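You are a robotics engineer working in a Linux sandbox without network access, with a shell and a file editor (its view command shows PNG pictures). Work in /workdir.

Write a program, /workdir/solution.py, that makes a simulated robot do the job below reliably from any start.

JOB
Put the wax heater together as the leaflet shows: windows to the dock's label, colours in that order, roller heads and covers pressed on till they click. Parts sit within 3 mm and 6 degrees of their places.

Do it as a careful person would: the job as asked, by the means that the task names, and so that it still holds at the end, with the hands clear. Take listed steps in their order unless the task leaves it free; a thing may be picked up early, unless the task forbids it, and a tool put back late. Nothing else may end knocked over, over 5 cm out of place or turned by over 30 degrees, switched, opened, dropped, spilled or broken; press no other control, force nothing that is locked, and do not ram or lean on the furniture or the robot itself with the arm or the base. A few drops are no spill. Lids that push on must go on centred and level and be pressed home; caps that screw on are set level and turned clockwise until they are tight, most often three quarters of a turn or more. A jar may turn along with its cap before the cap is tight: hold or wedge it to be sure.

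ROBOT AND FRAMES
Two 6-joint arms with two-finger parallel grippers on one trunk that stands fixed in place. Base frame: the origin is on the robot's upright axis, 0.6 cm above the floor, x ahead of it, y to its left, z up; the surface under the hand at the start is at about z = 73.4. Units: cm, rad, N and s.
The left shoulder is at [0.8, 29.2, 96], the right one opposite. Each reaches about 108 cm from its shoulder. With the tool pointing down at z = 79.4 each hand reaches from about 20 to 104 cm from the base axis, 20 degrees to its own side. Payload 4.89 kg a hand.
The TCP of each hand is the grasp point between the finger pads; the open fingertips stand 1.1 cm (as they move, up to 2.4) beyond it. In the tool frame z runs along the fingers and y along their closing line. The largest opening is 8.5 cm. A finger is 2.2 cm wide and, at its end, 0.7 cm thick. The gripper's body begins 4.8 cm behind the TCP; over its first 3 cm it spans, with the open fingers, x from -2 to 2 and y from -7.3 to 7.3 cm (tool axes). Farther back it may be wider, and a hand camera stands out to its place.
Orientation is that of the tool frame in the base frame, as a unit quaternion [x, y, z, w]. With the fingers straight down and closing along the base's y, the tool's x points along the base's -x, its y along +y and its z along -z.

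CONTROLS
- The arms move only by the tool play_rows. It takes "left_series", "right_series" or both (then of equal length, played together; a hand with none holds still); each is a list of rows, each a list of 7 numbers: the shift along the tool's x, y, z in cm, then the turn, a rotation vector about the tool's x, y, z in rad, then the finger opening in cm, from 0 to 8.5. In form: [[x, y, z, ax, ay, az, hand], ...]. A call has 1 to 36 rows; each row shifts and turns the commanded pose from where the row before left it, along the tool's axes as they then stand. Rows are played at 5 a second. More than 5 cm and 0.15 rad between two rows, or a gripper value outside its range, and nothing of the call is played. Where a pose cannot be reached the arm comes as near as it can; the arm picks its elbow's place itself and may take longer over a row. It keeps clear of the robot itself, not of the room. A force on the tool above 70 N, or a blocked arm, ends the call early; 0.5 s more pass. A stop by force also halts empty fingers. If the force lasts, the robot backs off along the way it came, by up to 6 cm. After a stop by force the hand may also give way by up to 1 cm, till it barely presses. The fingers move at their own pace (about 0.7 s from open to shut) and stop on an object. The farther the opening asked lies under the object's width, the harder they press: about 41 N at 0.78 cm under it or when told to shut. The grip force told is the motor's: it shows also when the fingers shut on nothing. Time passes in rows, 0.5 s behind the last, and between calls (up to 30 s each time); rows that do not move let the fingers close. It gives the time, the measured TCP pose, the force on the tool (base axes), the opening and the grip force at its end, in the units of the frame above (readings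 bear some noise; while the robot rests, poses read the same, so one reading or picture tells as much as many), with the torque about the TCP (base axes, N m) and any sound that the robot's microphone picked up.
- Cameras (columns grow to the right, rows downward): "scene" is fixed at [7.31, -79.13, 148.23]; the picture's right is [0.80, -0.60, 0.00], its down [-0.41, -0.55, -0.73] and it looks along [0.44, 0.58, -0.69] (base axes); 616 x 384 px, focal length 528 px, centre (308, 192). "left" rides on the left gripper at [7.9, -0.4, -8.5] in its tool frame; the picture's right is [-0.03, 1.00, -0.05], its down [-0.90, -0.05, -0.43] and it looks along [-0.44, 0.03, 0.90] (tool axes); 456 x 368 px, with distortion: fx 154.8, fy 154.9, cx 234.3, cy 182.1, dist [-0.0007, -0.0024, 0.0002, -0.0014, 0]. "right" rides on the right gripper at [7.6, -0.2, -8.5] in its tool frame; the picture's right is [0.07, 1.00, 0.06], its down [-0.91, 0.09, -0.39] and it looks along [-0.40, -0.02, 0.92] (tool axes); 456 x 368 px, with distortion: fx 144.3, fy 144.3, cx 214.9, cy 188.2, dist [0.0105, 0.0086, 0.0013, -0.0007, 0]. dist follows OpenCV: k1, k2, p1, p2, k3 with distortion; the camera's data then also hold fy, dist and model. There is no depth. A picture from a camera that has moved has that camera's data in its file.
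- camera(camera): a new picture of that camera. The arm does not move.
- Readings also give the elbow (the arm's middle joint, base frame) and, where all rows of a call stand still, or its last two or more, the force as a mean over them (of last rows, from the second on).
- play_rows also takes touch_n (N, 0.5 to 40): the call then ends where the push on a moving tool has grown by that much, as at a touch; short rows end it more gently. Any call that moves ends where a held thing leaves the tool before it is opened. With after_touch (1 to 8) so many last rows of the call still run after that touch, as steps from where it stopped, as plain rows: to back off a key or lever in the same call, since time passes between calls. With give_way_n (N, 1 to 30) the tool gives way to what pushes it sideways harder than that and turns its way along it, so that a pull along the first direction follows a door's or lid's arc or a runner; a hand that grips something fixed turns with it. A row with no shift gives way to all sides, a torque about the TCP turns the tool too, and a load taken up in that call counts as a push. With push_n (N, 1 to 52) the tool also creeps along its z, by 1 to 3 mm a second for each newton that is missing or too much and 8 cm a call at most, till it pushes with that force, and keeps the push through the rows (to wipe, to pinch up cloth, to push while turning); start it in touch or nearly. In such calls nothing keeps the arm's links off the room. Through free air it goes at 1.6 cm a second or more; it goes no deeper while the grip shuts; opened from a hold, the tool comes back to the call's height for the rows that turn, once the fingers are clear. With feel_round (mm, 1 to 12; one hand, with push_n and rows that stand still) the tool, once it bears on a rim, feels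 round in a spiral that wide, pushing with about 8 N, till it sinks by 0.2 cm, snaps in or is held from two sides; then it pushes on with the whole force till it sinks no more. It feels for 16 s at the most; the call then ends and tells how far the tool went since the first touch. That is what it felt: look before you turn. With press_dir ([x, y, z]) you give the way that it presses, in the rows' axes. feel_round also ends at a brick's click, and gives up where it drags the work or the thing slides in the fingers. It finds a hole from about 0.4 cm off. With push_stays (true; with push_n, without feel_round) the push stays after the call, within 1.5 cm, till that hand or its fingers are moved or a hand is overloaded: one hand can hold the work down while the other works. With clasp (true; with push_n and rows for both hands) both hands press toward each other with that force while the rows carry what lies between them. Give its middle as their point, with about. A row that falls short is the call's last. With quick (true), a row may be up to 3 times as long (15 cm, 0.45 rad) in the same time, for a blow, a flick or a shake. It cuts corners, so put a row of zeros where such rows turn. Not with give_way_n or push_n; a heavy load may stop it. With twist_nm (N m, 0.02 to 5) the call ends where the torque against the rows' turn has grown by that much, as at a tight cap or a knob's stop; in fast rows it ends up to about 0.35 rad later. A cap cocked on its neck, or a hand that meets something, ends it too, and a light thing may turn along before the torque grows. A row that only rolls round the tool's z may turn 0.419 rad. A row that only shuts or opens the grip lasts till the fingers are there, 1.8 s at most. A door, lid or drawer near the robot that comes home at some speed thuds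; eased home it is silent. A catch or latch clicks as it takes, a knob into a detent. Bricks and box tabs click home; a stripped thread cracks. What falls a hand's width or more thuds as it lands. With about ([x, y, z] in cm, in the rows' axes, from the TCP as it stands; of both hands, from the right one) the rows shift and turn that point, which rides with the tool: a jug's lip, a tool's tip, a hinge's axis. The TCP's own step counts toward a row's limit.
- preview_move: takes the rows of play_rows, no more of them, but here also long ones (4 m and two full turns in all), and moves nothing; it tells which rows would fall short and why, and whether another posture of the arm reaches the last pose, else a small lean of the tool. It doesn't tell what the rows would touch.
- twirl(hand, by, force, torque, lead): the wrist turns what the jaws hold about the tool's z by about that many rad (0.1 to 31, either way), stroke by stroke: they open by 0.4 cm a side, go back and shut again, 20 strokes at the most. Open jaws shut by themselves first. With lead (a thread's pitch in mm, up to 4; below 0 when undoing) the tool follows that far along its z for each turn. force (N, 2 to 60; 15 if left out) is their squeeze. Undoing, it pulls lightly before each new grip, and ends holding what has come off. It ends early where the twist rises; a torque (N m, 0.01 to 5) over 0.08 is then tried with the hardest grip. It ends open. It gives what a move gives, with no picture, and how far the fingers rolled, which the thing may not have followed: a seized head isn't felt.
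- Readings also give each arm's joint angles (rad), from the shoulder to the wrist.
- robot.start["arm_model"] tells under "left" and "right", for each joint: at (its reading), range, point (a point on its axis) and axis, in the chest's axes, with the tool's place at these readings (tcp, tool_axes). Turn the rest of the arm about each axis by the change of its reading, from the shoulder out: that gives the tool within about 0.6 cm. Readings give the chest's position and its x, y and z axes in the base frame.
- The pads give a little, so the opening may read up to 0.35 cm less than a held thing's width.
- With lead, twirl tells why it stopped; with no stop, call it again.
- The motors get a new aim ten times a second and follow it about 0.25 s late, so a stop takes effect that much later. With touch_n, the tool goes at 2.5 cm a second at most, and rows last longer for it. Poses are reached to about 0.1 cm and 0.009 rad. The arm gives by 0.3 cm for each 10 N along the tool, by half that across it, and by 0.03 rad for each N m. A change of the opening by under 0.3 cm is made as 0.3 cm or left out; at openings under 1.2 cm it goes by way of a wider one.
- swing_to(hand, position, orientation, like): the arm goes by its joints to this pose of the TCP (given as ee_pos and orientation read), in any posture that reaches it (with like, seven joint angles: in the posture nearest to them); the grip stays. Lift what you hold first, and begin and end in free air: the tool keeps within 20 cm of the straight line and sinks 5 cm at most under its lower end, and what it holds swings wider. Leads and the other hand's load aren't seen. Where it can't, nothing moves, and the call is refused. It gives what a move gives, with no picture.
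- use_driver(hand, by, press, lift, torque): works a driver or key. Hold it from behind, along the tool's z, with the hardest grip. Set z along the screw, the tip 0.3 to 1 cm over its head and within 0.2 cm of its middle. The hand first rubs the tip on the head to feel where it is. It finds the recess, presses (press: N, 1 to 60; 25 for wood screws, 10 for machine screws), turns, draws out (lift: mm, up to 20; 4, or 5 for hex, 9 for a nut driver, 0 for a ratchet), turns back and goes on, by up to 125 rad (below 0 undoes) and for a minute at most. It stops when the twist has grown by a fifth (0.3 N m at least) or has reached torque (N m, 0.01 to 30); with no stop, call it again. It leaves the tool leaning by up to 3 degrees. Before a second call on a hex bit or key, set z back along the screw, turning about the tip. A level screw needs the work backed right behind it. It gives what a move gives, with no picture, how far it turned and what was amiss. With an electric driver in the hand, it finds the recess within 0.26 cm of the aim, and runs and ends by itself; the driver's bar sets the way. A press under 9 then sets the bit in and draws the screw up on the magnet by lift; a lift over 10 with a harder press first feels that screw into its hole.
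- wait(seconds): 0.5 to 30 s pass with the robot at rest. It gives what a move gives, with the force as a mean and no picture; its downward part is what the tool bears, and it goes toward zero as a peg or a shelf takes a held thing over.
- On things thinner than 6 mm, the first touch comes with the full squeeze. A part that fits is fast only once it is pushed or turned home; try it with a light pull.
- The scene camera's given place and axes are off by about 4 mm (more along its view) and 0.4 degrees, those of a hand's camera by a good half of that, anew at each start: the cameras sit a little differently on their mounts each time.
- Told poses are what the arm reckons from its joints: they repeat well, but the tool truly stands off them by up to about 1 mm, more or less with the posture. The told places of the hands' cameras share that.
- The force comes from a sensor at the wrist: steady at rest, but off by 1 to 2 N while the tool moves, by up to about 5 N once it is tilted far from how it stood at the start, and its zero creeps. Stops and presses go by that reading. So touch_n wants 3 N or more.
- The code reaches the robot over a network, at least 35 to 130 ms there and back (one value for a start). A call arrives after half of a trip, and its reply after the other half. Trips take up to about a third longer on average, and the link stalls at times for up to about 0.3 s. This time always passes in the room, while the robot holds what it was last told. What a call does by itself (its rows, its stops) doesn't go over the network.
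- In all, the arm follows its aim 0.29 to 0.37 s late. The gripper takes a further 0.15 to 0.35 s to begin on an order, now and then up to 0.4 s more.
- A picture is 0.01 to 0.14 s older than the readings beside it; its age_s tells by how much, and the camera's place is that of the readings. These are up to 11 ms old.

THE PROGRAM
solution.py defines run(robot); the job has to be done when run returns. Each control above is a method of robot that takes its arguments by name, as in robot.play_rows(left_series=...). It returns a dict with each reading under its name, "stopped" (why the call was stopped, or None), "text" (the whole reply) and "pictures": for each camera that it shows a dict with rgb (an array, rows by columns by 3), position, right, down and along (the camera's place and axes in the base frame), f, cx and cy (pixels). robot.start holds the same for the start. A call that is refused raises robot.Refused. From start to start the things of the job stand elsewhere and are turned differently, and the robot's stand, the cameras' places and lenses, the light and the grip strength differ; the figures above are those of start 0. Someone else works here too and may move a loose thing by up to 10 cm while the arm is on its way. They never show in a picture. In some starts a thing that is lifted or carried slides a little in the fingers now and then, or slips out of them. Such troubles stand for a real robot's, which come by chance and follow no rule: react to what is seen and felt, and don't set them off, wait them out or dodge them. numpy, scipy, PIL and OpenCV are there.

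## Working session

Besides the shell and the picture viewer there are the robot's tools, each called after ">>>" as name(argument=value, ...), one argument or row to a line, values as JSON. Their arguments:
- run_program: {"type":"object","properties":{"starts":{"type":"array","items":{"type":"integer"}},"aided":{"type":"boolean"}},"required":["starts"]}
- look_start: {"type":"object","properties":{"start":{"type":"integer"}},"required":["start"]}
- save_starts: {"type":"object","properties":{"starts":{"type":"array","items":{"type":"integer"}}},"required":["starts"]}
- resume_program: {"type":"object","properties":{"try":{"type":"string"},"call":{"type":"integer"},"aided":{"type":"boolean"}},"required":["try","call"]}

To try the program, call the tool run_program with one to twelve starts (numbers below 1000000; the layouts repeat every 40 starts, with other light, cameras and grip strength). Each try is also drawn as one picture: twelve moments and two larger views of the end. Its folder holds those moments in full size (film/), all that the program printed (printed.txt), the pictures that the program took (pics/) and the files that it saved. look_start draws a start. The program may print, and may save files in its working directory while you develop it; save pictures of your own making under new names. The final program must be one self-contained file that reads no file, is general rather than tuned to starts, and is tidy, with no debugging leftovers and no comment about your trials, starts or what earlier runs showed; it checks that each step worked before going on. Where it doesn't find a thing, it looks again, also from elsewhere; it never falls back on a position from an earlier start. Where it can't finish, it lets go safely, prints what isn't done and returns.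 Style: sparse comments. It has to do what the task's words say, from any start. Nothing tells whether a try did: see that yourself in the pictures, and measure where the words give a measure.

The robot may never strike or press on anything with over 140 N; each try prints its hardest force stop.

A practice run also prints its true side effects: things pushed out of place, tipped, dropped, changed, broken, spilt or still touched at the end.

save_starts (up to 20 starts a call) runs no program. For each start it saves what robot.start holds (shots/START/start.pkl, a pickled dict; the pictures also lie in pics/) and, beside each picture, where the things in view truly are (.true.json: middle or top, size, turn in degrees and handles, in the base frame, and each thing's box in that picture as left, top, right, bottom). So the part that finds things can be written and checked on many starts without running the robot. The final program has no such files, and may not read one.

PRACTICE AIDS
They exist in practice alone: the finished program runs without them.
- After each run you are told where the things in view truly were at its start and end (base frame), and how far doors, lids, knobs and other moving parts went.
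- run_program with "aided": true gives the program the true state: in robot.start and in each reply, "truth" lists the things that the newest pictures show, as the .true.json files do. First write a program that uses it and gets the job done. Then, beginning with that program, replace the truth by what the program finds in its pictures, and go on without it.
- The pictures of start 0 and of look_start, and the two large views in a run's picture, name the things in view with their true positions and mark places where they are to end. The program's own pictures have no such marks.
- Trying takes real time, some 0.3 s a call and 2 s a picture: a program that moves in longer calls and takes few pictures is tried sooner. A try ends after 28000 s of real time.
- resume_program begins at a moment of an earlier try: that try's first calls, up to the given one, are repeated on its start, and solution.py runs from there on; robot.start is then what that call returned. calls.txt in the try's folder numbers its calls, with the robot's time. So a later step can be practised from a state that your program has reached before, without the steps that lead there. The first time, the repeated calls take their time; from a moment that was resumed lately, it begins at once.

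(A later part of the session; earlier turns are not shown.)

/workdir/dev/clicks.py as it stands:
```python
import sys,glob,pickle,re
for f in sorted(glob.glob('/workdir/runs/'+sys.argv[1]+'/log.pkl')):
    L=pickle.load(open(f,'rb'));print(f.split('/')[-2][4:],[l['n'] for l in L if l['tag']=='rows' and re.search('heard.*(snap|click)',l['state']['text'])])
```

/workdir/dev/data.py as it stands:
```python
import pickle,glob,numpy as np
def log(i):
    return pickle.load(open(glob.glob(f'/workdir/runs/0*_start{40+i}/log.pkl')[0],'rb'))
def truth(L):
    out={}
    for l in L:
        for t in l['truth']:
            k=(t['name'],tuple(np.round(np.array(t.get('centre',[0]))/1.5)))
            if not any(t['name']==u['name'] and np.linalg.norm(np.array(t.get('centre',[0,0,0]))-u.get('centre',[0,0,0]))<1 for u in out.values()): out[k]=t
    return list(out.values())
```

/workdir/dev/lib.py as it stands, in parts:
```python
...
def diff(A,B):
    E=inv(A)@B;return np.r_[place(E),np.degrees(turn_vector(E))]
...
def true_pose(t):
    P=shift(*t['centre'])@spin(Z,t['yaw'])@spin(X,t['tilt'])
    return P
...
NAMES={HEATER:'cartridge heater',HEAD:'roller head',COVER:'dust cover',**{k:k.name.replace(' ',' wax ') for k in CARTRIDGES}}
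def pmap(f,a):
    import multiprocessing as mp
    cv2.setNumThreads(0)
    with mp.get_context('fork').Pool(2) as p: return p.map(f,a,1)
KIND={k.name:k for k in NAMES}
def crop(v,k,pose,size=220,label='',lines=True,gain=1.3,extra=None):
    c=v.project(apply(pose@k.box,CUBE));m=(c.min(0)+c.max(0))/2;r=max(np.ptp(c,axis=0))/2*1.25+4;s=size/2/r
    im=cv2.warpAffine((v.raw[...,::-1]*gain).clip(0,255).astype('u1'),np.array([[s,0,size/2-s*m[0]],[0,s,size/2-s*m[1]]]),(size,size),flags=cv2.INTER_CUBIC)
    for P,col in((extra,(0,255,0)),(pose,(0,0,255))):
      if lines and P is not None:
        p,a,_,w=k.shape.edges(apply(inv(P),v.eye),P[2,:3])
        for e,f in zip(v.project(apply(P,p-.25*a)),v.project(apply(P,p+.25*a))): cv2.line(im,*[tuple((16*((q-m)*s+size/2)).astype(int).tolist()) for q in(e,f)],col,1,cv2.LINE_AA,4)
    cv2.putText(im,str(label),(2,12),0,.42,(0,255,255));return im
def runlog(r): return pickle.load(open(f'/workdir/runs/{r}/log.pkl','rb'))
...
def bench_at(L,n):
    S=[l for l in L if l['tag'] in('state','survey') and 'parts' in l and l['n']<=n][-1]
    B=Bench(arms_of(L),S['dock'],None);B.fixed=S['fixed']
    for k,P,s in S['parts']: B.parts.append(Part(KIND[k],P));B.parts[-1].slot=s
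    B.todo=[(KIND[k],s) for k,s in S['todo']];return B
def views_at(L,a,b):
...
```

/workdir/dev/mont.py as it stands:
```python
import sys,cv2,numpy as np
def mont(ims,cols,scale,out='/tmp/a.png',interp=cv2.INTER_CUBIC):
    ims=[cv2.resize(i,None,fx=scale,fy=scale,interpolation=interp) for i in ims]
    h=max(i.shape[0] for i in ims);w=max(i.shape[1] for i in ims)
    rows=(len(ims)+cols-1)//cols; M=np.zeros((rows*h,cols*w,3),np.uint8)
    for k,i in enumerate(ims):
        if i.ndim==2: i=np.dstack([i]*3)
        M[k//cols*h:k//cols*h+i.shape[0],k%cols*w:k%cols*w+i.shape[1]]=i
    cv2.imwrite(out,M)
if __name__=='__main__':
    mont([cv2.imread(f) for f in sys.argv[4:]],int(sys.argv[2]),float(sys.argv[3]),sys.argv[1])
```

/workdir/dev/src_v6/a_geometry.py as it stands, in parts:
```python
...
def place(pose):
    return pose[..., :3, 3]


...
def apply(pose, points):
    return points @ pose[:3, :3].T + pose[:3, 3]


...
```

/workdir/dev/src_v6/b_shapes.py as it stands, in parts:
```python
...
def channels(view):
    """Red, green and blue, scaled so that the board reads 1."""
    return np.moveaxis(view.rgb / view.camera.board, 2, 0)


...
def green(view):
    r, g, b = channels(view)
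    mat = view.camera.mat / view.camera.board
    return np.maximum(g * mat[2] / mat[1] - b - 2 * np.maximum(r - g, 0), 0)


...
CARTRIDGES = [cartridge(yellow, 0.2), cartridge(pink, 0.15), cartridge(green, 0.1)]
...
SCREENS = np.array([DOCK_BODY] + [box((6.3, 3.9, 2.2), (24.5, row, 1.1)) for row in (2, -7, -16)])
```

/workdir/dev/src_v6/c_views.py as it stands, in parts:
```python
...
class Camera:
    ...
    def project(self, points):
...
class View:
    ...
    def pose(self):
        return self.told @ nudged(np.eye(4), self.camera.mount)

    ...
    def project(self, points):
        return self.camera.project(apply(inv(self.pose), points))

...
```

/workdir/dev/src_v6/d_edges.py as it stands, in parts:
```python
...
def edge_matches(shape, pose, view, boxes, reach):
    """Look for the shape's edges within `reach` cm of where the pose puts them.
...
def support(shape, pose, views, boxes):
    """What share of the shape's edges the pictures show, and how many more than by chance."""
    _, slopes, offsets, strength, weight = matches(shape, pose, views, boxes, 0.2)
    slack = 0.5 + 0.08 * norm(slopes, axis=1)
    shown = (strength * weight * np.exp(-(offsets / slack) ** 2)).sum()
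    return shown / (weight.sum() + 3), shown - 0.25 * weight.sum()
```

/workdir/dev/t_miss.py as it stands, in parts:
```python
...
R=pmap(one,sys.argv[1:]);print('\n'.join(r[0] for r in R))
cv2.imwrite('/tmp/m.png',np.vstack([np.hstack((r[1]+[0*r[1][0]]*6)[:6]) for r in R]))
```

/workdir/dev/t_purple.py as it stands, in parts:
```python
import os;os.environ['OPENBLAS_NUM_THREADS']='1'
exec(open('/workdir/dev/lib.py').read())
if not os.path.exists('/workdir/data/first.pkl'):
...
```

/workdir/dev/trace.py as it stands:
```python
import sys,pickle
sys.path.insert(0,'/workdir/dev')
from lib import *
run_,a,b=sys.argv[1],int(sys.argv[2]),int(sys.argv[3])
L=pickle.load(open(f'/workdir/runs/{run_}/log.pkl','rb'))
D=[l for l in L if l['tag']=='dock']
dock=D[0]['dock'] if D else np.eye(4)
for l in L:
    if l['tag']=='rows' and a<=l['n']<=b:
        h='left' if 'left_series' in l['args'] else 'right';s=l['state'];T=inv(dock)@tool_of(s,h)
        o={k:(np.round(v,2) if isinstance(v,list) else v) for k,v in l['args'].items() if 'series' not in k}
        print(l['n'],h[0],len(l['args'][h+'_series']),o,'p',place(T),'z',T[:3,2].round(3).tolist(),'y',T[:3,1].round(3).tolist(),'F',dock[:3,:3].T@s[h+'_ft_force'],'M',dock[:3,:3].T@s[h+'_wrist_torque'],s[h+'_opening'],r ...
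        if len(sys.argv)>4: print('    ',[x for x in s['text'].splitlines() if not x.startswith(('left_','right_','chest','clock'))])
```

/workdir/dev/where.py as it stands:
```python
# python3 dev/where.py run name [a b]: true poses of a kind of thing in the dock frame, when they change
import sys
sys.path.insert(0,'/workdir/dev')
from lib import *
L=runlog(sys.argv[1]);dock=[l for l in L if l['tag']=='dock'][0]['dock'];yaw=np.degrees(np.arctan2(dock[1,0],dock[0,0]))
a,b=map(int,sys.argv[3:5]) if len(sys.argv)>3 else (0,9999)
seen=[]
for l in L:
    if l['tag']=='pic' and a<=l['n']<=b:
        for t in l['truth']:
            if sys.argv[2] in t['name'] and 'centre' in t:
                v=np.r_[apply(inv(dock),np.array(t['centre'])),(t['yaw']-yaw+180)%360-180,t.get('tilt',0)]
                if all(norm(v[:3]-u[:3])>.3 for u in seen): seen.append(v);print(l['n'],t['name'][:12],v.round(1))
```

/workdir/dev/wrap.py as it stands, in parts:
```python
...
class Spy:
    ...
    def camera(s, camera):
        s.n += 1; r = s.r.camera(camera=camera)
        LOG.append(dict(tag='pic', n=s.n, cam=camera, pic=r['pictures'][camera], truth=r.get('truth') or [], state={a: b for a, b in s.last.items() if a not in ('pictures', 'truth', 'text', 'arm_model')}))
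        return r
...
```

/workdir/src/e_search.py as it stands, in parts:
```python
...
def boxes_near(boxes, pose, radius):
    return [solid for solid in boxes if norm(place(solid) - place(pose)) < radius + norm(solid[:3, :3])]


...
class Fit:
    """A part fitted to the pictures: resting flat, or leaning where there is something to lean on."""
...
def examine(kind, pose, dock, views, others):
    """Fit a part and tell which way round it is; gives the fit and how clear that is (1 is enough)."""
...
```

```bash
cd /workdir && python3 dev/clicks.py 'runs/034_*' | tail -3; python3 dev/clicks.py '034_*' | tail -12; cut -c1-140 runs/034_start113/notes.txt | awk '$1>=340' | grep -v "found cover\|state" | head -60
```

```text
start113 [620, 665]
start114 [288, 317, 362, 540, 576, 626]
start115 [231, 279, 325, 350, 390, 413]
start116 [281, 308, 353, 376, 405, 449]
start117 [245, 275, 304, 328, 356, 386]
start118 [229, 258, 304, 331, 360, 409]
start119 [299, 327, 356, 417, 440, 463]
start120 [518, 547, 574, 597, 624, 647]
start121 [233, 284, 338, 361, 441, 476]
start122 [265, 294, 367, 395, 419, 443]
340   lower [0.01 0.09 0.65] [-3.0, -0.5, 13.9] False 
341   press [ 0.02  0.03 -0.14] [-2.2, -1.5, 39.5] False 
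344 released green cartridge | true-est [-0.    0.09 11.62] yaw 0.2 tilt 1/0
353 inspect roller head 4 0.56 4.52 | true-est [-0.08  0.02  0.02] yaw 0.4 tilt 90/90
355 hover roller head 0.58 right x 45 45 2.6 | true-est [-0.08  0.02  0.02] yaw 0.4 tilt 90/90
358 TROUBLE stopped in row 8 (right hand): the held thing left the tool; the commanded pose is now the measured one
386 survey 6 12
386 found roller head 0.68 | true-est [-0.04  0.03  0.02] yaw 0.1 tilt 90/90
386 found roller head 0.65 | true-est [-0.01  0.02  0.02] yaw 0.6 tilt 90/90
386 found roller head 0.7 | true-est [-0.05  0.02  0.02] yaw -0.2 tilt 90/90
394 inspect roller head 4 0.59 4.23 | true-est [0.   0.01 0.02] yaw 0.2 tilt 90/90
398 hover roller head 0.6 right x 45 45 2.6 | true-est [0.   0.01 0.02] yaw 0.2 tilt 90/90
401 TROUBLE stopped in row 23 (right hand): the held thing left the tool; the commanded pose is now the measured one
430 survey 6 12
430 found roller head 0.67 | true-est [-0.03  0.03  0.02] yaw 0.2 tilt 90/90
430 found roller head 0.67 | true-est [-0.02 -0.    0.01] yaw -0.1 tilt 117/117
430 found roller head 0.35 0.3 0.35 | true-est [  9.94   2.98 -13.24] yaw 2.8 tilt 90/7
455 survey 6 24
455 found roller head 0.72 | true-est [-0.03  0.04  0.02] yaw 0.4 tilt 90/90
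455 found roller head 0.69 | true-est [-0.04 -0.01 -0.01] yaw 0.0 tilt 117/117
455 found roller head 0.39 0.3 0.39 | true-est [ 14.96  -4.53 -14.58] yaw 4.1 tilt 90/93
463 inspect roller head 4 0.28 18.08 | true-est [12.44 -4.88 -1.18] yaw 28.7 tilt 90/90
463 TROUBLE the roller head is not where it was seen
490 survey 6 12
490 found roller head 0.67 | true-est [-0.06  0.04  0.02] yaw 0.2 tilt 90/90
490 found roller head 0.62 | true-est [-0.08 -0.03  0.07] yaw -1.9 tilt 117/114
490 found roller head 0.32 0.3 0.32 | true-est [15.39 25.25 -1.18] yaw -76.6 tilt 90/90
516 survey 6 24
516 found roller head 0.77 | true-est [-0.04  0.03  0.02] yaw -0.1 tilt 90/90
516 found roller head 0.61 | true-est [-0.05 -0.01  0.04] yaw -0.3 tilt 117/116
516 found roller head 0.33 0.3 0.33 | true-est [15.24 25.65 -0.28] yaw 2.8 tilt 90/0
524 inspect roller head 4 0.53 4.31 | true-est [-0.04  0.06  0.02] yaw 0.5 tilt 90/90
524 MOVE roller head 0.25
527 hover roller head 0.01 right x 8 7 3.1 | true-est [-4.14  1.36  0.02] yaw 6.5 tilt 90/90
527 TROUBLE the roller head has been moved
555 survey 6 12
555 found roller head 0.75 | true-est [-0.06  0.09  0.02] yaw 0.3 tilt 90/90
555 found roller head 0.74 | true-est [-0.04 -0.1   0.1 ] yaw -0.9 tilt 117/114
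555 found roller head 0.27 0.3 0.32 | true-est [-0.16  1.07 -0.28] yaw -4.5 tilt 90/180
580 survey 6 24
580 found roller head 0.79 | true-est [-0.05  0.08  0.02] yaw 0.3 tilt 90/90
580 found roller head 0.69 | true-est [-0.04 -0.07  0.12] yaw -0.7 tilt 117/113
580 found roller head 0.29 0.3 0.29 | true-est [-0.06  0.36 -2.14] yaw -11.5 tilt 90/31
588 inspect roller head 4 0.54 5.95 | true-est [-0.08  0.12  0.02] yaw 0.5 tilt 90/90
588 MOVE roller head -0.1
591 hover roller head 0.28 right x 0 0 4.0 | true-est [-0.08  0.12  0.02] yaw 0.5 tilt 90/90
598 released roller head | true-est [0.08 0.06 0.02] yaw 0.2 tilt 90/90
606 inspect roller head 4 0.54 4.21 | true-est [0.   0.04 0.02] yaw 0.2 tilt 90/90
608 hover roller head 0.6 right x 45 45 2.6 | true-est [0.   0.04 0.02] yaw 0.2 tilt 90/90
612 carried roller head 4.69 0.54 0.5 | true-est [-0.   -0.03  0.03] yaw 0.2 tilt 0/0
615 across roller head 2 14 0.58 0.4 | true-est [-0.09 -0.   -0.03] yaw 0.2 tilt 0/2
617   over [0.06 0.04 4.31] [-2.5, 0.8, 1.1] False 
618   mouth [0.02 0.01 0.6 ] [-2.3, 1.7, 2.0] False stopped in row 28
619   light [ 0.01 -0.04  0.33] [-3.0, 0.5, 18.5] False 
620   light [ 0.04 -0.07 -0.06] [-3.9, 0.0, 31.7] True 
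624 released roller head | true-est [ 0.08 -0.02  0.02] yaw 0.2 tilt 1/0
634 inspect roller head 4 0.62 5.58 | true-est [ 0.02  0.03 -0.04] yaw -0.1 tilt 117/115
634 MOVE roller head 0.25
636 hover roller head 0.61 left x 5 30 2.1 | true-est [ 0.02  0.03 -0.04] yaw -0.1 tilt 117/115
643 released roller head | true-est [-0.04  0.03  0.02] yaw 0.2 tilt 90/90
```

```bash
cd /workdir && cut -c1-140 runs/034_start120/notes.txt | awk '$1<=400' | grep "green\|TROUBLE" | head -30; echo; cut -c1-140 runs/034_start114/notes.txt | awk '$1>=425 && $1<=600' | grep -v "state" | head -60
```

```text
54 found green cartridge 0.39 0.3 0.59 | true-est [-0.31  0.27  0.38] yaw -0.6 tilt 0/178
187 inspect green cartridge 4 0.29 11.06 | true-est [0.24 0.28 0.26] yaw 4.5 tilt 0/4
187 TROUBLE the green cartridge is not where it was seen
214 found green cartridge 0.38 0.3 0.38 | true-est [-0.06 -1.74 -0.52] yaw -0.6 tilt 0/115
239 found green cartridge 0.3 0.3 0.35 | true-est [-0.13  0.63 -0.02] yaw -0.5 tilt 0/180
247 inspect green cartridge 4 0.28 14.22 | true-est [0.3  0.09 0.25] yaw 1.9 tilt 0/4
247 TROUBLE the green cartridge is not where it was seen
274 found green cartridge 0.3 0.3 0.16 | true-est [ 0.12  0.42 -0.02] yaw 0.1 tilt 0/0
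300 found green cartridge 0.27 0.3 0.17 | true-est [ 0.04  0.4  -0.02] yaw -2.2 tilt 0/0
308 inspect green cartridge 4 0.28 10.51 | true-est [0.2  0.14 0.23] yaw 4.2 tilt 0/2
308 TROUBLE the green cartridge is not where it was seen
336 found green cartridge 0.3 0.3 0.02 | true-est [ 0.24  0.08 -0.45] yaw -0.0 tilt 0/1
361 found green cartridge 0.29 0.3 0.01 | true-est [ 0.23 -0.05 -0.39] yaw -1.5 tilt 0/1
377 TROUBLE stopped in row 3 (right hand): the held thing left the tool; the commanded pose is now the measured one

426   over [0.03 0.03 8.61] [0.1, -0.8, -0.6] False 
427   mouth [0.02 0.02 4.63] [0.3, -1.1, 0.6] False stopped in row 28
428   lower [0.03 0.04 4.52] [0.3, -0.8, 0.0] False stopped in row 4 
428 PECK cover 4.52
431 carried cover 5.6 0.55 0.6 | true-est [ 2.28 -0.33  0.04] yaw -0.2 tilt 7/0
435 across cover 2 14 0.46 4.2 | true-est [ 3.29 -0.41  0.36] yaw -0.2 tilt 7/3
435 SLID cover | true-est [ 3.29 -0.41  0.36] yaw -0.2 tilt 7/3
437   over [ 0.02 -0.02  5.97] [-0.1, -0.6, -0.4] False 
438   mouth [0.03 0.05 4.47] [0.4, -0.5, 0.1] False 
439   lower [ 0.01 -0.01  0.03] [0.3, -0.5, -0.1] False 
440   press [ 0.02  0.01 -0.82] [0.6, 0.7, 28.7] False 
444 released cover | true-est [ 15.35  -0.82 -14.15] yaw -3.2 tilt 90/0
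451 PRESSED cover -0.69 False
458 TROUBLE the cover is not home
486 survey 3 12
486 found cover 0.55 | true-est [ 0.05 -0.06 -0.  ] yaw -0.2 tilt 90/90
486 found cover 0.49 | true-est [ 0.1  -0.02 -0.  ] yaw 89.6 tilt 90/90
486 found cover 0.46 | true-est [ 15.36  -0.74 -14.05] yaw -3.5 tilt 90/2
494 inspect cover 4 0.27 0.27 | true-est [ 11.27  -0.2  -13.43] yaw -16.4 tilt 90/131
494 TROUBLE the cover is not where it was seen
521 survey 3 12
521 found cover 0.57 | true-est [ 0.09 -0.06 -0.  ] yaw -0.0 tilt 90/90
521 found cover 0.54 | true-est [ 0.02 -0.05 -0.  ] yaw -89.9 tilt 90/90
521 found cover 0.36 0.3 0.59 | true-est [-0.28  0.17 -0.05] yaw 1.4 tilt 90/97
529 inspect cover 4 0.49 1.82 | true-est [-0.01 -0.04 -0.  ] yaw 0.0 tilt 90/90
532 hover cover 0.48 right x 53 38 6.0 | true-est [-0.01 -0.04 -0.  ] yaw 0.0 tilt 90/90
536 carried cover 5.6 0.71 0.7 | true-est [-0.04 -0.03 -0.51] yaw -0.1 tilt 1/0
538   over [ 0.03 -0.03  8.56] [0.9, 0.0, -0.4] False 
539   mouth [0.01 0.08 4.31] [0.7, 0.3, 0.1] False 
540   lower [0.03 0.08 1.14] [3.1, -0.7, 0.5] True stopped in row 15
541   press [-0.02 -0.04  1.09] [-1.3, -2.5, 28.9] True 
545 released cover | true-est [-0.02 -0.05 -0.05] yaw -0.2 tilt 0/0
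553 inspect cover 4 0.54 3.29 | true-est [ 0.09 -0.03 -0.  ] yaw 0.2 tilt 90/90
555 hover cover 0.37 right x 45 45 3.9 | true-est [ 0.09 -0.03 -0.  ] yaw 0.2 tilt 90/90
560 carried cover 5.6 0.71 0.3 | true-est [-0.03  0.02 -0.05] yaw -0.1 tilt 0/0
562   over [-0.03  0.02  8.59] [0.6, 0.4, 0.3] False 
563   mouth [-0.05 -0.22  4.39] [1.3, 0.7, 0.4] False 
564   lower [-0.04 -0.14  3.91] [0.4, 0.9, 1.6] False stopped in row 6 
564 PECK cover 3.91
567 carried cover 5.6 0.72 1.0 | true-est [-0.06  0.   -0.01] yaw -0.5 tilt 0/0
571 across cover 2 14 0.61 0.2 | true-est [-0.03  0.01  0.  ] yaw -0.5 tilt 0/1
571 SLID cover | true-est [-0.03  0.01  0.  ] yaw -0.5 tilt 0/1
573   over [-0.    0.03  6.16] [1.1, 0.8, 0.0] False 
574   mouth [-0.02  0.05  4.54] [1.3, 0.5, 0.1] False 
575   lower [0.01 0.02 0.13] [1.3, 0.3, 3.7] False 
576   press [ 0.03 -0.03 -0.03] [-1.3, -2.7, 29.3] True 
580 released cover | true-est [-0.   -0.02 -0.05] yaw -0.2 tilt 0/0
589 inspect cover 4 0.35 0.27 | true-est [-0.01 -0.06 -0.  ] yaw -88.8 tilt 90/90
596 inspect cover 7 0.33 0.77 | true-est [ 0.01  0.04 -0.  ] yaw -88.7 tilt 90/90
596 MOVE cover 0.25
600 hover cover 0.46 right z 0 0 6.2 | true-est [ 0.01  0.04 -0.  ] yaw -88.7 tilt 90/90
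```

```bash
cd /workdir && cut -c1-140 runs/034_start113/notes.txt | awk '$1>=665' | grep -v "found cover\|state" | head -30; python3 dev/where.py 034_start113 "roller head" 395 440; python3 dev/trace.py 034_start113 399 402 | cut -c1-150; cut -c1-140 runs/034_start114/notes.txt | awk '$1>=405 && $1<=426'; cat > /tmp/w.py <<'E'
exec(open('/workdir/dev/lib.py').read())
L=runlog('034_start120');V=views_at(L,179,187);k=CARTRIDGES[2]
P=[l for l in L if l['tag']=='inspect' and l['n']==187][0]['pose']
rows=[[],[]]
for v in V:
    rows[0].append(crop(v,k,P,300,v.hand,lines=False))
    f=green(v);c=v.project(apply(P,np.array([[0,0,5.6],[0,0,0]]))).astype(int)
    print(v.camera.board,v.camera.mat,[(v.raw[y,x],f[y,x].round(2)) for x,y in c])
    v.raw=np.repeat((f*400).clip(0,255)[...,None],3,2);rows[1].append(crop(v,k,P,300,gain=1))
cv2.imwrite('/tmp/m.png',np.vstack([np.hstack(r) for r in rows]))
E
python3 /tmp/w.py
```

```text
665   light [-0.01 -0.06 -0.05] [-0.2, 1.9, 25.8] True 
669 released roller head | true-est [0.06 0.03 0.02] yaw 0.2 tilt 0/0
677 inspect roller head 4 0.26 18.64 | true-est [-0.05  0.   -0.92] yaw -6.9 tilt 90/14
677 TROUBLE the roller head is not where it was seen
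704 survey 4 12
704 found roller head 0.41 0.3 0.41 | true-est [-4.58  6.6   1.03] yaw 0.2 tilt 1/7
731 survey 4 24
731 found roller head 0.35 0.3 0.35 | true-est [-4.5   6.64  1.05] yaw -0.3 tilt 1/1
742 inspect roller head 4 0.24 19.09 | true-est [-0.78  6.29 13.12] yaw -76.9 tilt 1/90
742 TROUBLE the roller head is not where it was seen
770 survey 4 12
770 found roller head 0.31 0.3 0.31 | true-est [ 0.89 28.83 13.12] yaw -79.1 tilt 1/90
796 survey 4 24
796 found roller head 0.25 0.3 0.25 | true-est [-17.44  -2.93  14.66] yaw -63.0 tilt 1/90
800 inspect roller head 2 0.35 16.4 | true-est [-17.38  -3.6   12.78] yaw -4.5 tilt 1/70
800 MOVE roller head -0.1
802 hover roller head 0.13 right x 14 7 2.2 | true-est [-17.38  -3.6   12.78] yaw -4.5 tilt 1/70
805 TROUBLE the grip missed
833 survey 4 12
833 found roller head 0.24 0.3 0.34 | true-est [-10.66  14.36  13.09] yaw 35.1 tilt 1/53
858 survey 4 24
858 found roller head 0.27 0.3 0.27 | true-est [-13.09  18.92  11.2 ] yaw -11.0 tilt 1/93
866 inspect roller head 4 0.48 0.65 | true-est [-13.37  19.59  14.32] yaw 0.5 tilt 1/90
874 inspect roller head 8 0.5 0.32 | true-est [-13.36  19.58  14.32] yaw 0.3 tilt 1/90
874 TROUBLE there is no room to take the roller head
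901 survey 4 12
901 found roller head 0.3 0.3 0.3 | true-est [-2.95 -0.43  9.25] yaw -10.7 tilt 0/61
927 survey 4 24
927 found roller head 0.23 0.3 0.23 | true-est [-13.3   -6.7   15.22] yaw -3.6 tilt 0/180
931 inspect roller head 2 0.33 8.72 | true-est [-13.83  -6.61  15.22] yaw -3.0 tilt 0/0
398 roller head [-33.3  14.   -0.  136.2  90. ]
398 roller head [-27.4 -14.9   1.2 -21.8  90. ]
398 roller head [  10.6   10.7    1.2 -177.8   90. ]
406 roller head [-34.   15.6  -0.  160.2  90. ]
406 roller head [ -33.4   11.2   -0.  -173.8  117. ]
399 r 8 {'touch_n': 7} p [-27.94 -16.04   2.8 ] z [0.263, 0.657, -0.706] y [0.928, -0.372, -0.0] F [-1.16 -1.75  2.  ] M [-0.11  0.02 -0.05] 6.71 947.
400 r 1 {} p [-27.93 -16.05   2.8 ] z [0.263, 0.657, -0.706] y [0.928, -0.372, -0.0] F [-0.97 -1.63  2.  ] M [-0.13  0.05 -0.04] 4.69 949.4 
401 r 34 {} p [-33.12  -0.22  11.07] z [0.065, 0.697, -0.715] y [-0.485, -0.604, -0.633] F [-1.02 -1.72  1.3 ] M [-0.04  0.   -0.06] 0.04 954.6 stoppe
402 r 8 {} p [-33.12  -0.22  11.08] z [0.064, 0.698, -0.713] y [-0.484, -0.603, -0.634] F [-0.89 -1.68  1.6 ] M [-0.07  0.02 -0.05] 0.0 957.0 
411 inspect cover 4 0.49 1.7 | true-est [ 0.1  -0.03 -0.  ] yaw 0.1 tilt 90/90
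415 hover cover 0.21 left x 37 53 4.8 | true-est [ 0.1  -0.03 -0.  ] yaw 0.1 tilt 90/90
420 carried cover 5.6 0.7 7.0 | true-est [ 2.28 -0.33  0.12] yaw -0.1 tilt 7/0
424 across cover 2 14 0.44 1.7 | true-est [ 1.93 -0.3  -0.01] yaw -0.1 tilt 7/4
426   over [0.03 0.03 8.61] [0.1, -0.8, -0.6] False 
[66.78 64.93 64.37] [ 74.42 102.87  74.38] [(array([47, 48, 47], dtype=uint8), np.float32(0.0)), (array([66, 97, 69], dtype=uint8), np.float32(0.01))]
[66.78 64.93 64.37] [ 74.42 102.87  74.38] [(array([ 83, 128,  76], dtype=uint8), np.float32(0.25)), (array([51, 82, 44], dtype=uint8), np.float32(0.23))]
[66.78 64.93 64.37] [ 74.42 102.87  74.38] [(array([ 66, 104,  58], dtype=uint8), np.float32(0.26)), (array([60, 87, 51], dtype=uint8), np.float32(0.18))]
[66.78 64.93 64.37] [ 74.42 102.87  74.38] [(array([108, 163,  98], dtype=uint8), np.float32(0.3)), (array([38, 65, 36], dtype=uint8), np.float32(0.16))]
[66.78 64.93 64.37] [ 74.42 102.87  74.38] [(array([ 94, 148,  85], dtype=uint8), np.float32(0.34)), (array([36, 57, 33], dtype=uint8), np.float32(0.13))]
```

View /tmp/m.png

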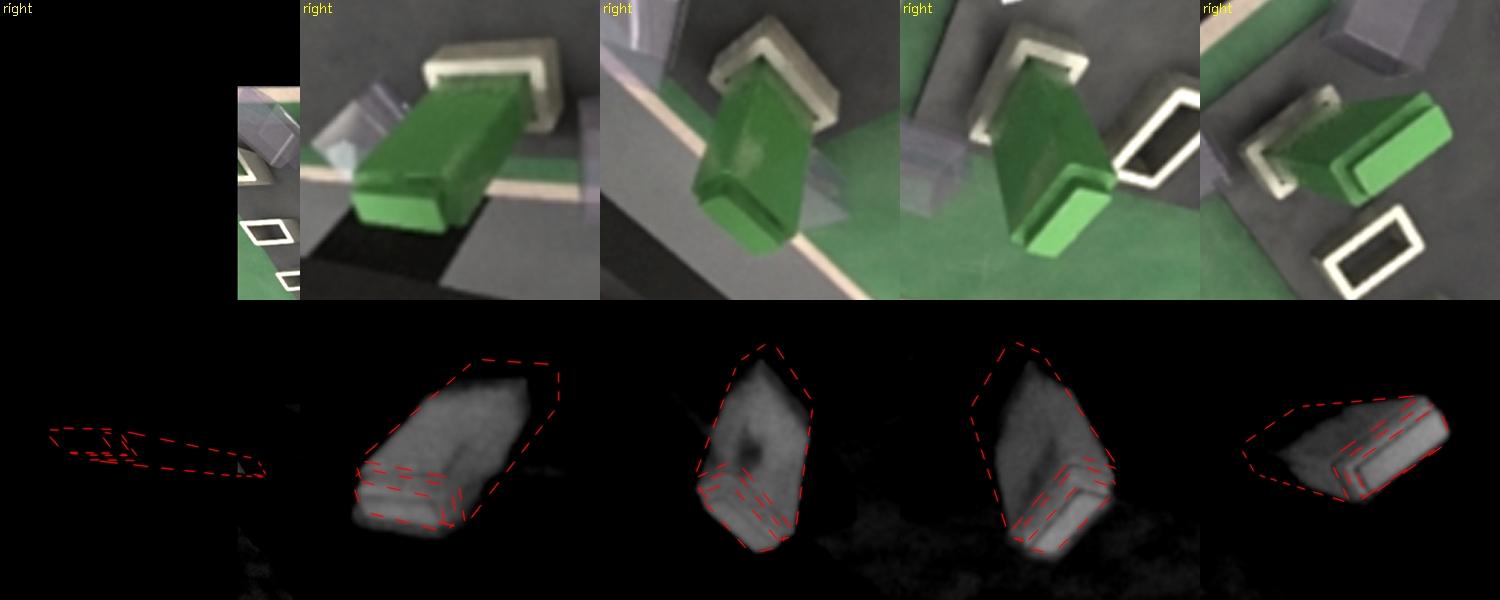

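View /workdir/runs/034_start113/film.png

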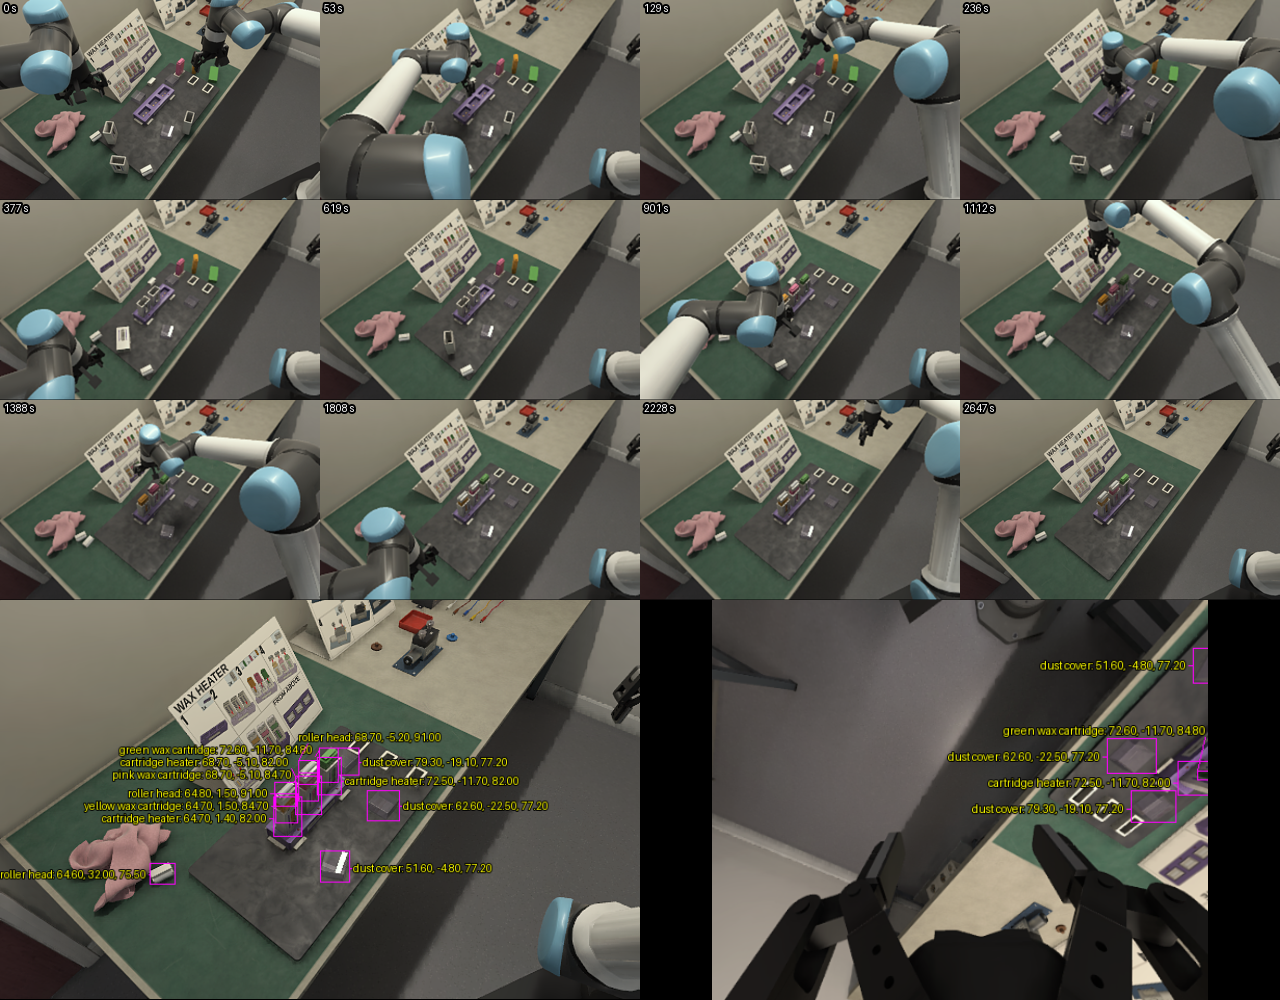

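```bash
cd /workdir && cat src/d_edges.py | sed -n 1,110p; cat dev/t_hold.py; cat > /tmp/w.py <<'E'
exec(open('/workdir/dev/lib.py').read())
L=runlog('034_start120');V=views_at(L,180,187);k=CARTRIDGES[2];B=bench_at(L,180)
N=[l for l in L if l['tag']=='inspect' and l['n']==187][0];P=N['pose'];I=inv(B.dock)
t=[t for t in V[0].truth if t['name']==NAMES[k]][0];T=true_pose(t);print(t,diff(B.dock,T),diff(B.dock,N['before']),diff(B.dock,P))
for S in (T,N['before'],N['before']@k.flips[1],P):
    f=Fit(k,S,B.dock,V,N['others']);print(f.share,f.evidence,place(I@f.pose),np.degrees(np.arccos(f.pose[2,2])))
for p in B.parts: print(p.kind.name,place(I@p.pose))
E
python3 /tmp/w.py
```

```text
# ---------------------------------------------------------------- fitting shapes to edges

def edge_matches(shape, pose, view, boxes, reach):
    """Look for the shape's edges within `reach` cm of where the pose puts them.

    Gives, for each piece of edge in sight: its point, the pixels it moves across
    itself for each cm, how far off it was found, how clearly, and its weight.
    """
    point, along, across, weight = shape.edges(apply(inv(pose), view.eye), pose[2, :3])
    seen = view.sees(apply(pose, point), boxes)
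    point, along, across = apply(pose, point[seen]), along[seen] @ pose[:3, :3].T, across[seen] @ pose[:3, :3].T
    line = view.project(point[:, None] + np.linspace(-0.4, 0.4, 7)[:, None] * along[:, None])
    slope = (view.project(point[:, None] + 0.01 * np.eye(3)) - line[:, 3:4]) / 0.01
    run = line[:, -1] - line[:, 0]
    normal = unit(run[:, ::-1] * (1, -1))
    normal *= np.sign(dot(dot(slope, normal[:, None]), across))[:, None]
    slope = dot(slope, normal[:, None])
    width = np.clip(reach * norm(slope, axis=1), 1.0, 12)
    most = np.ceil(width.max(initial=1)) + 2
    steps = np.arange(-most, most + 0.1, 0.5)
    strip = line[:, None] + steps[:, None, None] * normal[:, None, None]
    profile = sample(view.map(shape.feature), strip).mean(2)
    rise = (profile[:, 4:] - profile[:, :-4]) / shape.contrast
    rise = np.maximum(rise, 0) if rise.ndim == 2 else norm(rise, axis=2)
    left, peak, right = rise[:, :-2], rise[:, 1:-1], rise[:, 2:]
    offset = steps[3:-3] + np.clip(0.25 * (right - left) / (2 * peak - left - right + 1e-6), -0.5, 0.5)
    strength = np.tanh(peak) * (peak >= left) * (peak > right)
    best = np.arange(len(point)), (strength * np.exp(-(offset / width[:, None]) ** 2)).argmax(1)
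    return point, slope, offset[best], strength[best], weight[seen] * np.minimum(norm(run, axis=1) / 6, 1)


def solve(rows, offsets, weights, spread, prior, scale):
    """Robust least squares with a Gaussian prior of this spread around `prior`."""
    step = np.zeros(len(spread))
    stiff = 0.25 / np.square(spread)
    for _ in range(4):
        weight = weights / (1 + ((offsets - rows @ step) / scale) ** 2) ** 2
        step = np.linalg.solve((rows.T * weight) @ rows + np.diag(stiff),
                               rows.T @ (weight * offsets) + stiff * prior)
    return step


def twist_rows(points, slopes, centre):
    return np.hstack([slopes, cross(points - centre, slopes)])


def calibrate(dock, views):
    """Fit the dock's pose and the mounts of the cameras together; gives the pose."""
    cameras = list(dict.fromkeys(view.camera for view in views))
    spread = [2, 2, 2, 1e-5, 1e-5, 0.1] + [0.07, 0.07, 0.15, 0.002, 0.002, 0.002] * len(cameras)
    for reach in (1.0, 1.0, 0.6, 0.4, 0.25, 0.2, 0.15):
        found = []
        for view in views:
            points, slopes, offsets, strength, weight = edge_matches(DOCK, dock, view, (), reach)
            rows = np.zeros((len(points), len(spread)))
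            rows[:, :6] = twist_rows(points, slopes, place(dock))
            at = 6 + 6 * cameras.index(view.camera)
            rows[:, at:at + 6] = -twist_rows(points, slopes, view.eye) @ np.kron(np.eye(2), view.told[:3, :3])
            found.append((rows, offsets, strength * weight))
        prior = np.concatenate([np.zeros(6)] + [-camera.mount for camera in cameras])
        step = solve(*map(np.concatenate, zip(*found)), spread, prior, 6 * reach)
        dock = nudged(dock, step[:6])
        for camera, change in zip(cameras, step[6:].reshape(-1, 6)):
            camera.mount += change
    return dock


def matches(shape, pose, views, boxes, reach):
    found = [edge_matches(shape, pose, view, boxes, reach) for view in views]
    return [np.concatenate(column) for column in zip(*found)]


def refine(shape, pose, views, boxes, freedom, reaches):
    """Move the pose onto the edges; the rows of `freedom` are the twists it may make."""
    moved = np.zeros(len(freedom))
    for reach in reaches:
        points, slopes, offsets, strength, weight = matches(shape, pose, views, boxes, reach)
        rows = twist_rows(points, slopes, place(pose)) @ freedom.T
        scale = np.maximum(reach * norm(slopes, axis=1), 0.8)
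        step = solve(rows, offsets, strength * weight, np.ones(len(freedom)), -moved, scale)
        moved += step
        pose = nudged(pose, step @ freedom)
    return pose


def support(shape, pose, views, boxes):
    """What share of the shape's edges the pictures show, and how many more than by chance."""
    _, slopes, offsets, strength, weight = matches(shape, pose, views, boxes, 0.2)
    slack = 0.5 + 0.08 * norm(slopes, axis=1)
    shown = (strength * weight * np.exp(-(offsets / slack) ** 2)).sum()
    return shown / (weight.sum() + 3), shown - 0.25 * weight.sum()
import sys,os;sys.path.insert(0,'/workdir/dev')
from covers import *
os.makedirs('/workdir/data/hold',exist_ok=True)
def holds():
    for f in sorted(glob.glob('/workdir/runs/*/notes.txt')):
        r=f.split('/')[-2];o=f'/workdir/data/hold/{r}.pkl'
        if os.path.exists(o) or ' carried ' not in open(f).read() or not os.path.exists(f.replace('notes.txt','log.pkl')): continue
        L=runlog(r);out=[];g=None
        for l in L:
            if l['tag']=='gripped': g=l
            if l['tag']=='carried' and g:
                V=views_at(L,g['n']-3,g['n'])[-1:]+views_at(L,l['n']-3,l['n'])[-1:]
                T=[min([t for t in v.truth if t['name']==NAMES[KIND[l['a'][0]]]],key=lambda t:norm(place(x['pose'])-t['centre']),default=None) for v,x in zip(V,(g,l))]
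                if all(T): out.append(dict(run=r,n=l['n'],kind=l['a'][0],hold=inv(V[0].tool)@g['pose'],truth=T,views=[(vars(v.camera),v.tool,v.raw,v.told,np.packbits(v.clear)) for v in V]))
        pickle.dump(out,open(o,'wb'))
    return [d for f in sorted(glob.glob('/workdir/data/hold/*.pkl')) for d in pickle.load(open(f,'rb'))]
{'name': 'green wax cartridge', 'centre': [35.8, -29.8, 80.0], 'size': [4.7, 2.3, 11.2], 'yaw': -88.0, 'tilt': 0, 'foot_top_z': [74.4, 85.6]} [ 24.44 -15.93   5.58  -0.    -0.    -0.24] [  24.72  -15.63    5.19 -178.21   -0.65   -1.22] [ 24.7  -16.19   5.32  -5.2    4.35 175.02]
0.2939459736769346 4.362477453548605 [ 24.62 -16.17   5.31] 3.1726161955383945
0.23059825772244144 -0.5601103448089262 [ 24.68 -16.1    5.6 ] nan
0.24764719291188383 0.5098144100228161 [ 24.71 -15.79   5.6 ] nan
0.2914076873320883 4.111245572833413 [ 24.71 -16.2    5.32] 4.628358147747372
heater [ 7.62 -0.02  6.55]
heater [-7.58  0.02  6.55]
heater [-0.    0.    6.55]
pink cartridge [-0.04  0.1   9.25]
yellow cartridge [-7.68  0.06  9.25]
roller head [-27.85 -16.44   1.15]
roller head [-12.62 -12.65   1.15]
roller head [-21.08 -10.62   1.15]
cover [  6.37 -14.09   1.7 ]
cover [ 16.27 -19.11   1.7 ]
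cover [ 31.53 -19.75   1.09]
green cartridge [ 24.72 -15.63   5.19]
```

```bash
cd /workdir && cat >> /tmp/w.py <<'E'
print(V[0].camera.mount)
rows=[[],[]];bx=boxes_near([*B.dock @ SCREENS, *N['others']], T, 15)
for v in V:
    print(support(k.shape,T,[v],bx),support(k.outline,T,[v],bx));_,s,o,st,w=edge_matches(k.shape,T,v,bx,.5);print(np.median(o/norm(s,axis=1)),np.median(st),np.median(norm(s,axis=1)))
    rows[0].append(crop(v,k,T,300,v.hand))
    f=green(v)
    v.raw=np.repeat((f*600).clip(0,255)[...,None],3,2);rows[1].append(crop(v,k,T,300,gain=1))
cv2.imwrite('/tmp/m.png',np.vstack([np.hstack(r) for r in rows]))
E
python3 /tmp/w.py | tail -9; grep -h "inspect \(green\|pink\|yellow\)" runs/0[23]*/notes.txt | awk '{print $3,$6}' | sort -k1,1 -k2,2n | awk '{a[$1]=a[$1]" "$2} END{for(k in a) print k,a[k]}' | cut -c1-330; grep "inspect" runs/034_start120/notes.txt | cut -c1-100 | head -12
```

```text
[ 0.27  0.06  0.02  0.    0.   -0.  ]
(np.float64(0.0972865999869006), np.float64(-3.2887559659351346)) (np.float64(0.6210380371726513), np.float64(13.77790711945558))
0.23182858953509203 0.6909965 7.12807915748054
(np.float64(0.14153867934796757), np.float64(-2.295055173392632)) (np.float64(0.5655014760457336), np.float64(12.501012662669893))
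0.1599387822112015 0.6394874 7.744629898485702
(np.float64(0.1906332645467837), np.float64(-0.9244748947479877)) (np.float64(0.6422809190494164), np.float64(15.36479987484233))
0.14999554997280246 0.69467866 8.359718870645935
(np.float64(0.1035019109923226), np.float64(-3.551428120889389)) (np.float64(0.6760497983481794), np.float64(16.19669527311632))
0.1818615369919128 0.66191816 8.90032954511287
yellow  0.46 0.51 0.52 0.52 0.52 0.52 0.53 0.55 0.55 0.55 0.55 0.56 0.56 0.57 0.58 0.58 0.58 0.59 0.59 0.59 0.59 0.59 0.59 0.59 0.59 0.6 0.6 0.6 0.6 0.6 0.6 0.61 0.61 0.61 0.61 0.61 0.61 0.61 0.61 0.61 0.61 0.61 0.61 0.61 0.61 0.62 0.62 0.62 0.62 0.63 0.63 0.63 0.63 0.63 0.64 0.64 0.64 0.64 0.64 0.65 0.65 0.65 0.65 0.65 0.65 0.6
pink  0.0 0.5 0.51 0.51 0.52 0.52 0.53 0.53 0.53 0.54 0.54 0.55 0.55 0.55 0.55 0.55 0.55 0.56 0.56 0.56 0.56 0.58 0.58 0.58 0.58 0.59 0.59 0.59 0.6 0.6 0.6 0.61 0.61 0.61 0.61 0.62 0.62 0.62 0.62 0.63 0.63 0.63 0.63 0.64 0.64 0.64 0.64 0.64 0.64 0.64 0.65 0.66 0.66 0.66 0.66 0.66 0.66 0.67 0.67 0.67 0.67 0.67 0.68 0.68 0.68 0.68
green  0.0 0.28 0.28 0.29 0.32 0.35 0.35 0.36 0.36 0.36 0.37 0.37 0.37 0.38 0.38 0.38 0.38 0.4 0.4 0.41 0.41 0.41 0.42 0.42 0.42 0.43 0.43 0.43 0.43 0.44 0.44 0.44 0.44 0.44 0.45 0.45 0.45 0.46 0.46 0.46 0.46 0.46 0.46 0.47 0.47 0.47 0.48 0.48 0.48 0.49 0.49 0.49 0.49 0.49 0.5 0.5 0.5 0.5 0.51 0.51 0.51 0.51 0.51 0.51 0.51 0.51 
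63 inspect heater 4 0.77 2.44 | true-est [-0.02  0.02 -0.02] yaw -0.0 tilt 0/0
87 inspect heater 4 0.82 2.04 | true-est [-0.01 -0.01 -0.02] yaw -0.4 tilt 0/0
112 inspect heater 4 0.81 2.1 | true-est [ 0.03  0.09 -0.02] yaw -0.1 tilt 0/0
140 inspect pink cartridge 4 0.63 8.64 | true-est [ 0.05  0.05 -0.02] yaw 0.1 tilt 0/0
163 inspect yellow cartridge 4 0.55 8.94 | true-est [ 0.02  0.09 -0.02] yaw 0.3 tilt 0/0
187 inspect green cartridge 4 0.29 11.06 | true-est [0.24 0.28 0.26] yaw 4.5 tilt 0/4
247 inspect green cartridge 4 0.28 14.22 | true-est [0.3  0.09 0.25] yaw 1.9 tilt 0/4
308 inspect green cartridge 4 0.28 10.51 | true-est [0.2  0.14 0.23] yaw 4.2 tilt 0/2
369 inspect heater 4 0.86 2.07 | true-est [-0.02  0.04  0.02] yaw -0.4 tilt 0/0
439 inspect heater 4 0.87 2.0 | true-est [-0.03  0.04  0.02] yaw -0.3 tilt 0/0
464 inspect green cartridge 4 0.32 13.43 | true-est [ 0.04 -0.14  0.06] yaw -1.6 tilt 0/4
503 inspect roller head 4 0.63 3.83 | true-est [ 0.08 -0.09  0.03] yaw -0.1 tilt 90/90
```

View /tmp/m.png

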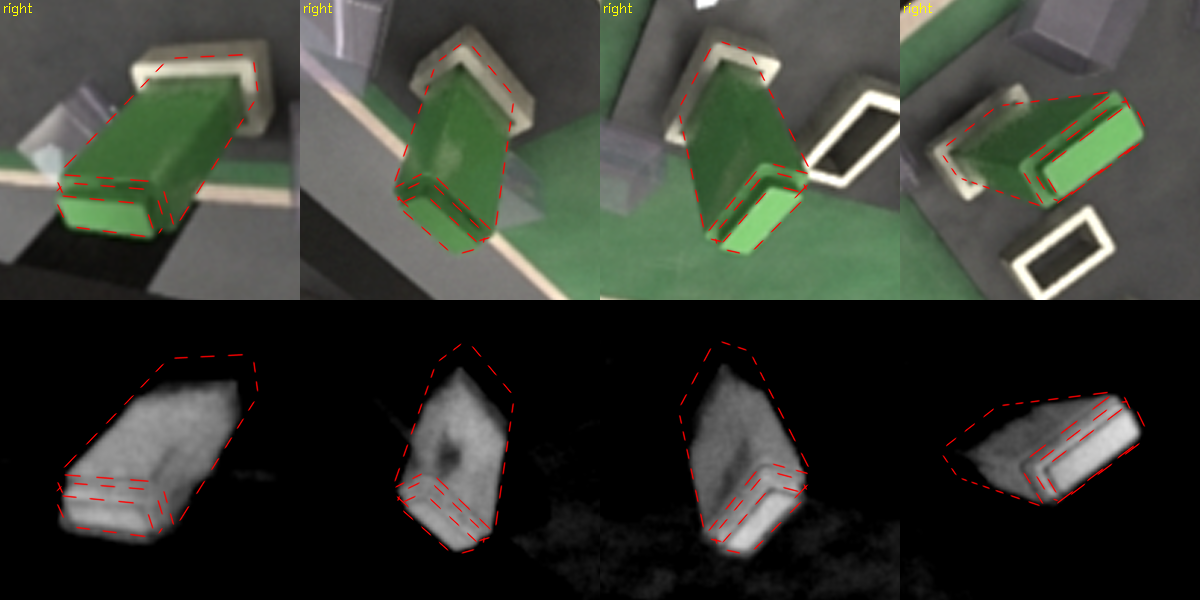

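```bash
cd /workdir && cat > dev/t_cart.py <<'E'
import os;os.environ['OPENBLAS_NUM_THREADS']='1'
exec(open('/workdir/dev/lib.py').read())
def rimmed(u,n,f): return np.maximum(u,-f*cv2.dilate(np.maximum(u,0),np.ones((n,n))))
def mk(name,n,f):
    def g(view):
        r, g, b = channels(view)
        mat = view.camera.mat / view.camera.board
        return rimmed(g * mat[2] / mat[1] - b - 2 * np.maximum(r - g, 0) if name=='g' else r - g + (np.minimum(b, 2 * r - 1.5 * b) - g) / 2,n,f)
    return g
OPT=[(1,0),(5,1),(7,1),(7,2),(9,2)]
def one(r):
    L=runlog(r);o=[]
    for N in [l for l in L if l['tag']=='inspect' and l['a'][0][:4] in('gree','pink') and l['a'][2]>.2]:
        k=KIND[N['a'][0]];V=views_at(L,N['n']-20,N['n'])[-N['a'][1]:];dock=[l for l in L if l['tag']=='dock'][0]['dock']
        t=[t for v in V for t in v.truth if t['name']==NAMES[k]]
        if not t: continue
        row=[]
        for n,f in OPT:
            k.shape.feature=mk(k.name[0],n,f);fit,m=examine(k,N['before'],dock,V,N['others'])
            row.append((fit.share,m,norm(place(fit.pose)-t[0]['centre']),abs(np.degrees(np.arccos(np.clip(fit.pose[2,2],-1,1)))-t[0]['tilt'])))
        o.append((k.name[0],r,N['n'],row))
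    return o
R=sum(pmap(one,[p.split('/')[-2] for p in sorted(glob.glob('/workdir/runs/0[23]*/log.pkl'))]),[])
for c in 'gp':
    A=np.array([r[3] for r in R if r[0]==c]);print(c,len(A))
    for i,o in enumerate(OPT): print(o,'share',np.percentile(A[:,i,0],[0,10,50]),'margin',np.percentile(A[:,i,1],[0,10,50]),'err',np.percentile(A[:,i,2],[50,90,100]),'tilt',np.sort(A[:,i,3])[-3:])
E
time python3 dev/t_cart.py
```

```text
g 107
(1, 0) share [0.22 0.37 0.46] margin [0.04 1.81 7.06] err [0.11 0.21 0.57] tilt [  3.07   3.37 177.63]
(5, 1) share [0.33 0.42 0.5 ] margin [0.21 1.8  6.77] err [0.1  0.19 0.56] tilt [  3.07   3.48 178.67]
(7, 1) share [0.35 0.42 0.51] margin [0.4  1.63 6.5 ] err [0.1  0.18 0.55] tilt [  3.44 161.27 179.05]
(7, 2) share [0.36 0.43 0.51] margin [0.27 1.72 6.37] err [0.09 0.18 0.54] tilt [  2.72 161.46 179.3 ]
(9, 2) share [0.36 0.43 0.51] margin [0.27 1.76 6.18] err [0.09 0.18 0.54] tilt [  1.92 161.48 179.31]
p 92
(1, 0) share [0.42 0.54 0.64] margin [0.85 3.4  8.12] err [0.08 0.14 0.61] tilt [0.   0.2  0.64]
(5, 1) share [0.48 0.57 0.67] margin [2.66 3.65 7.78] err [0.08 0.14 0.56] tilt [0.   0.25 0.64]
(7, 1) share [0.49 0.56 0.67] margin [2.71 3.78 7.7 ] err [0.08 0.14 0.56] tilt [0.   0.22 0.68]
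(7, 2) share [0.49 0.56 0.67] margin [2.58 3.76 7.67] err [0.08 0.14 0.56] tilt [0.   0.22 0.71]
(9, 2) share [0.5  0.56 0.67] margin [2.66 3.84 7.66] err [0.08 0.14 0.56] tilt [0.   0.23 0.69]
real	0m50.982s
user	1m31.167s
sys	0m3.606s
```

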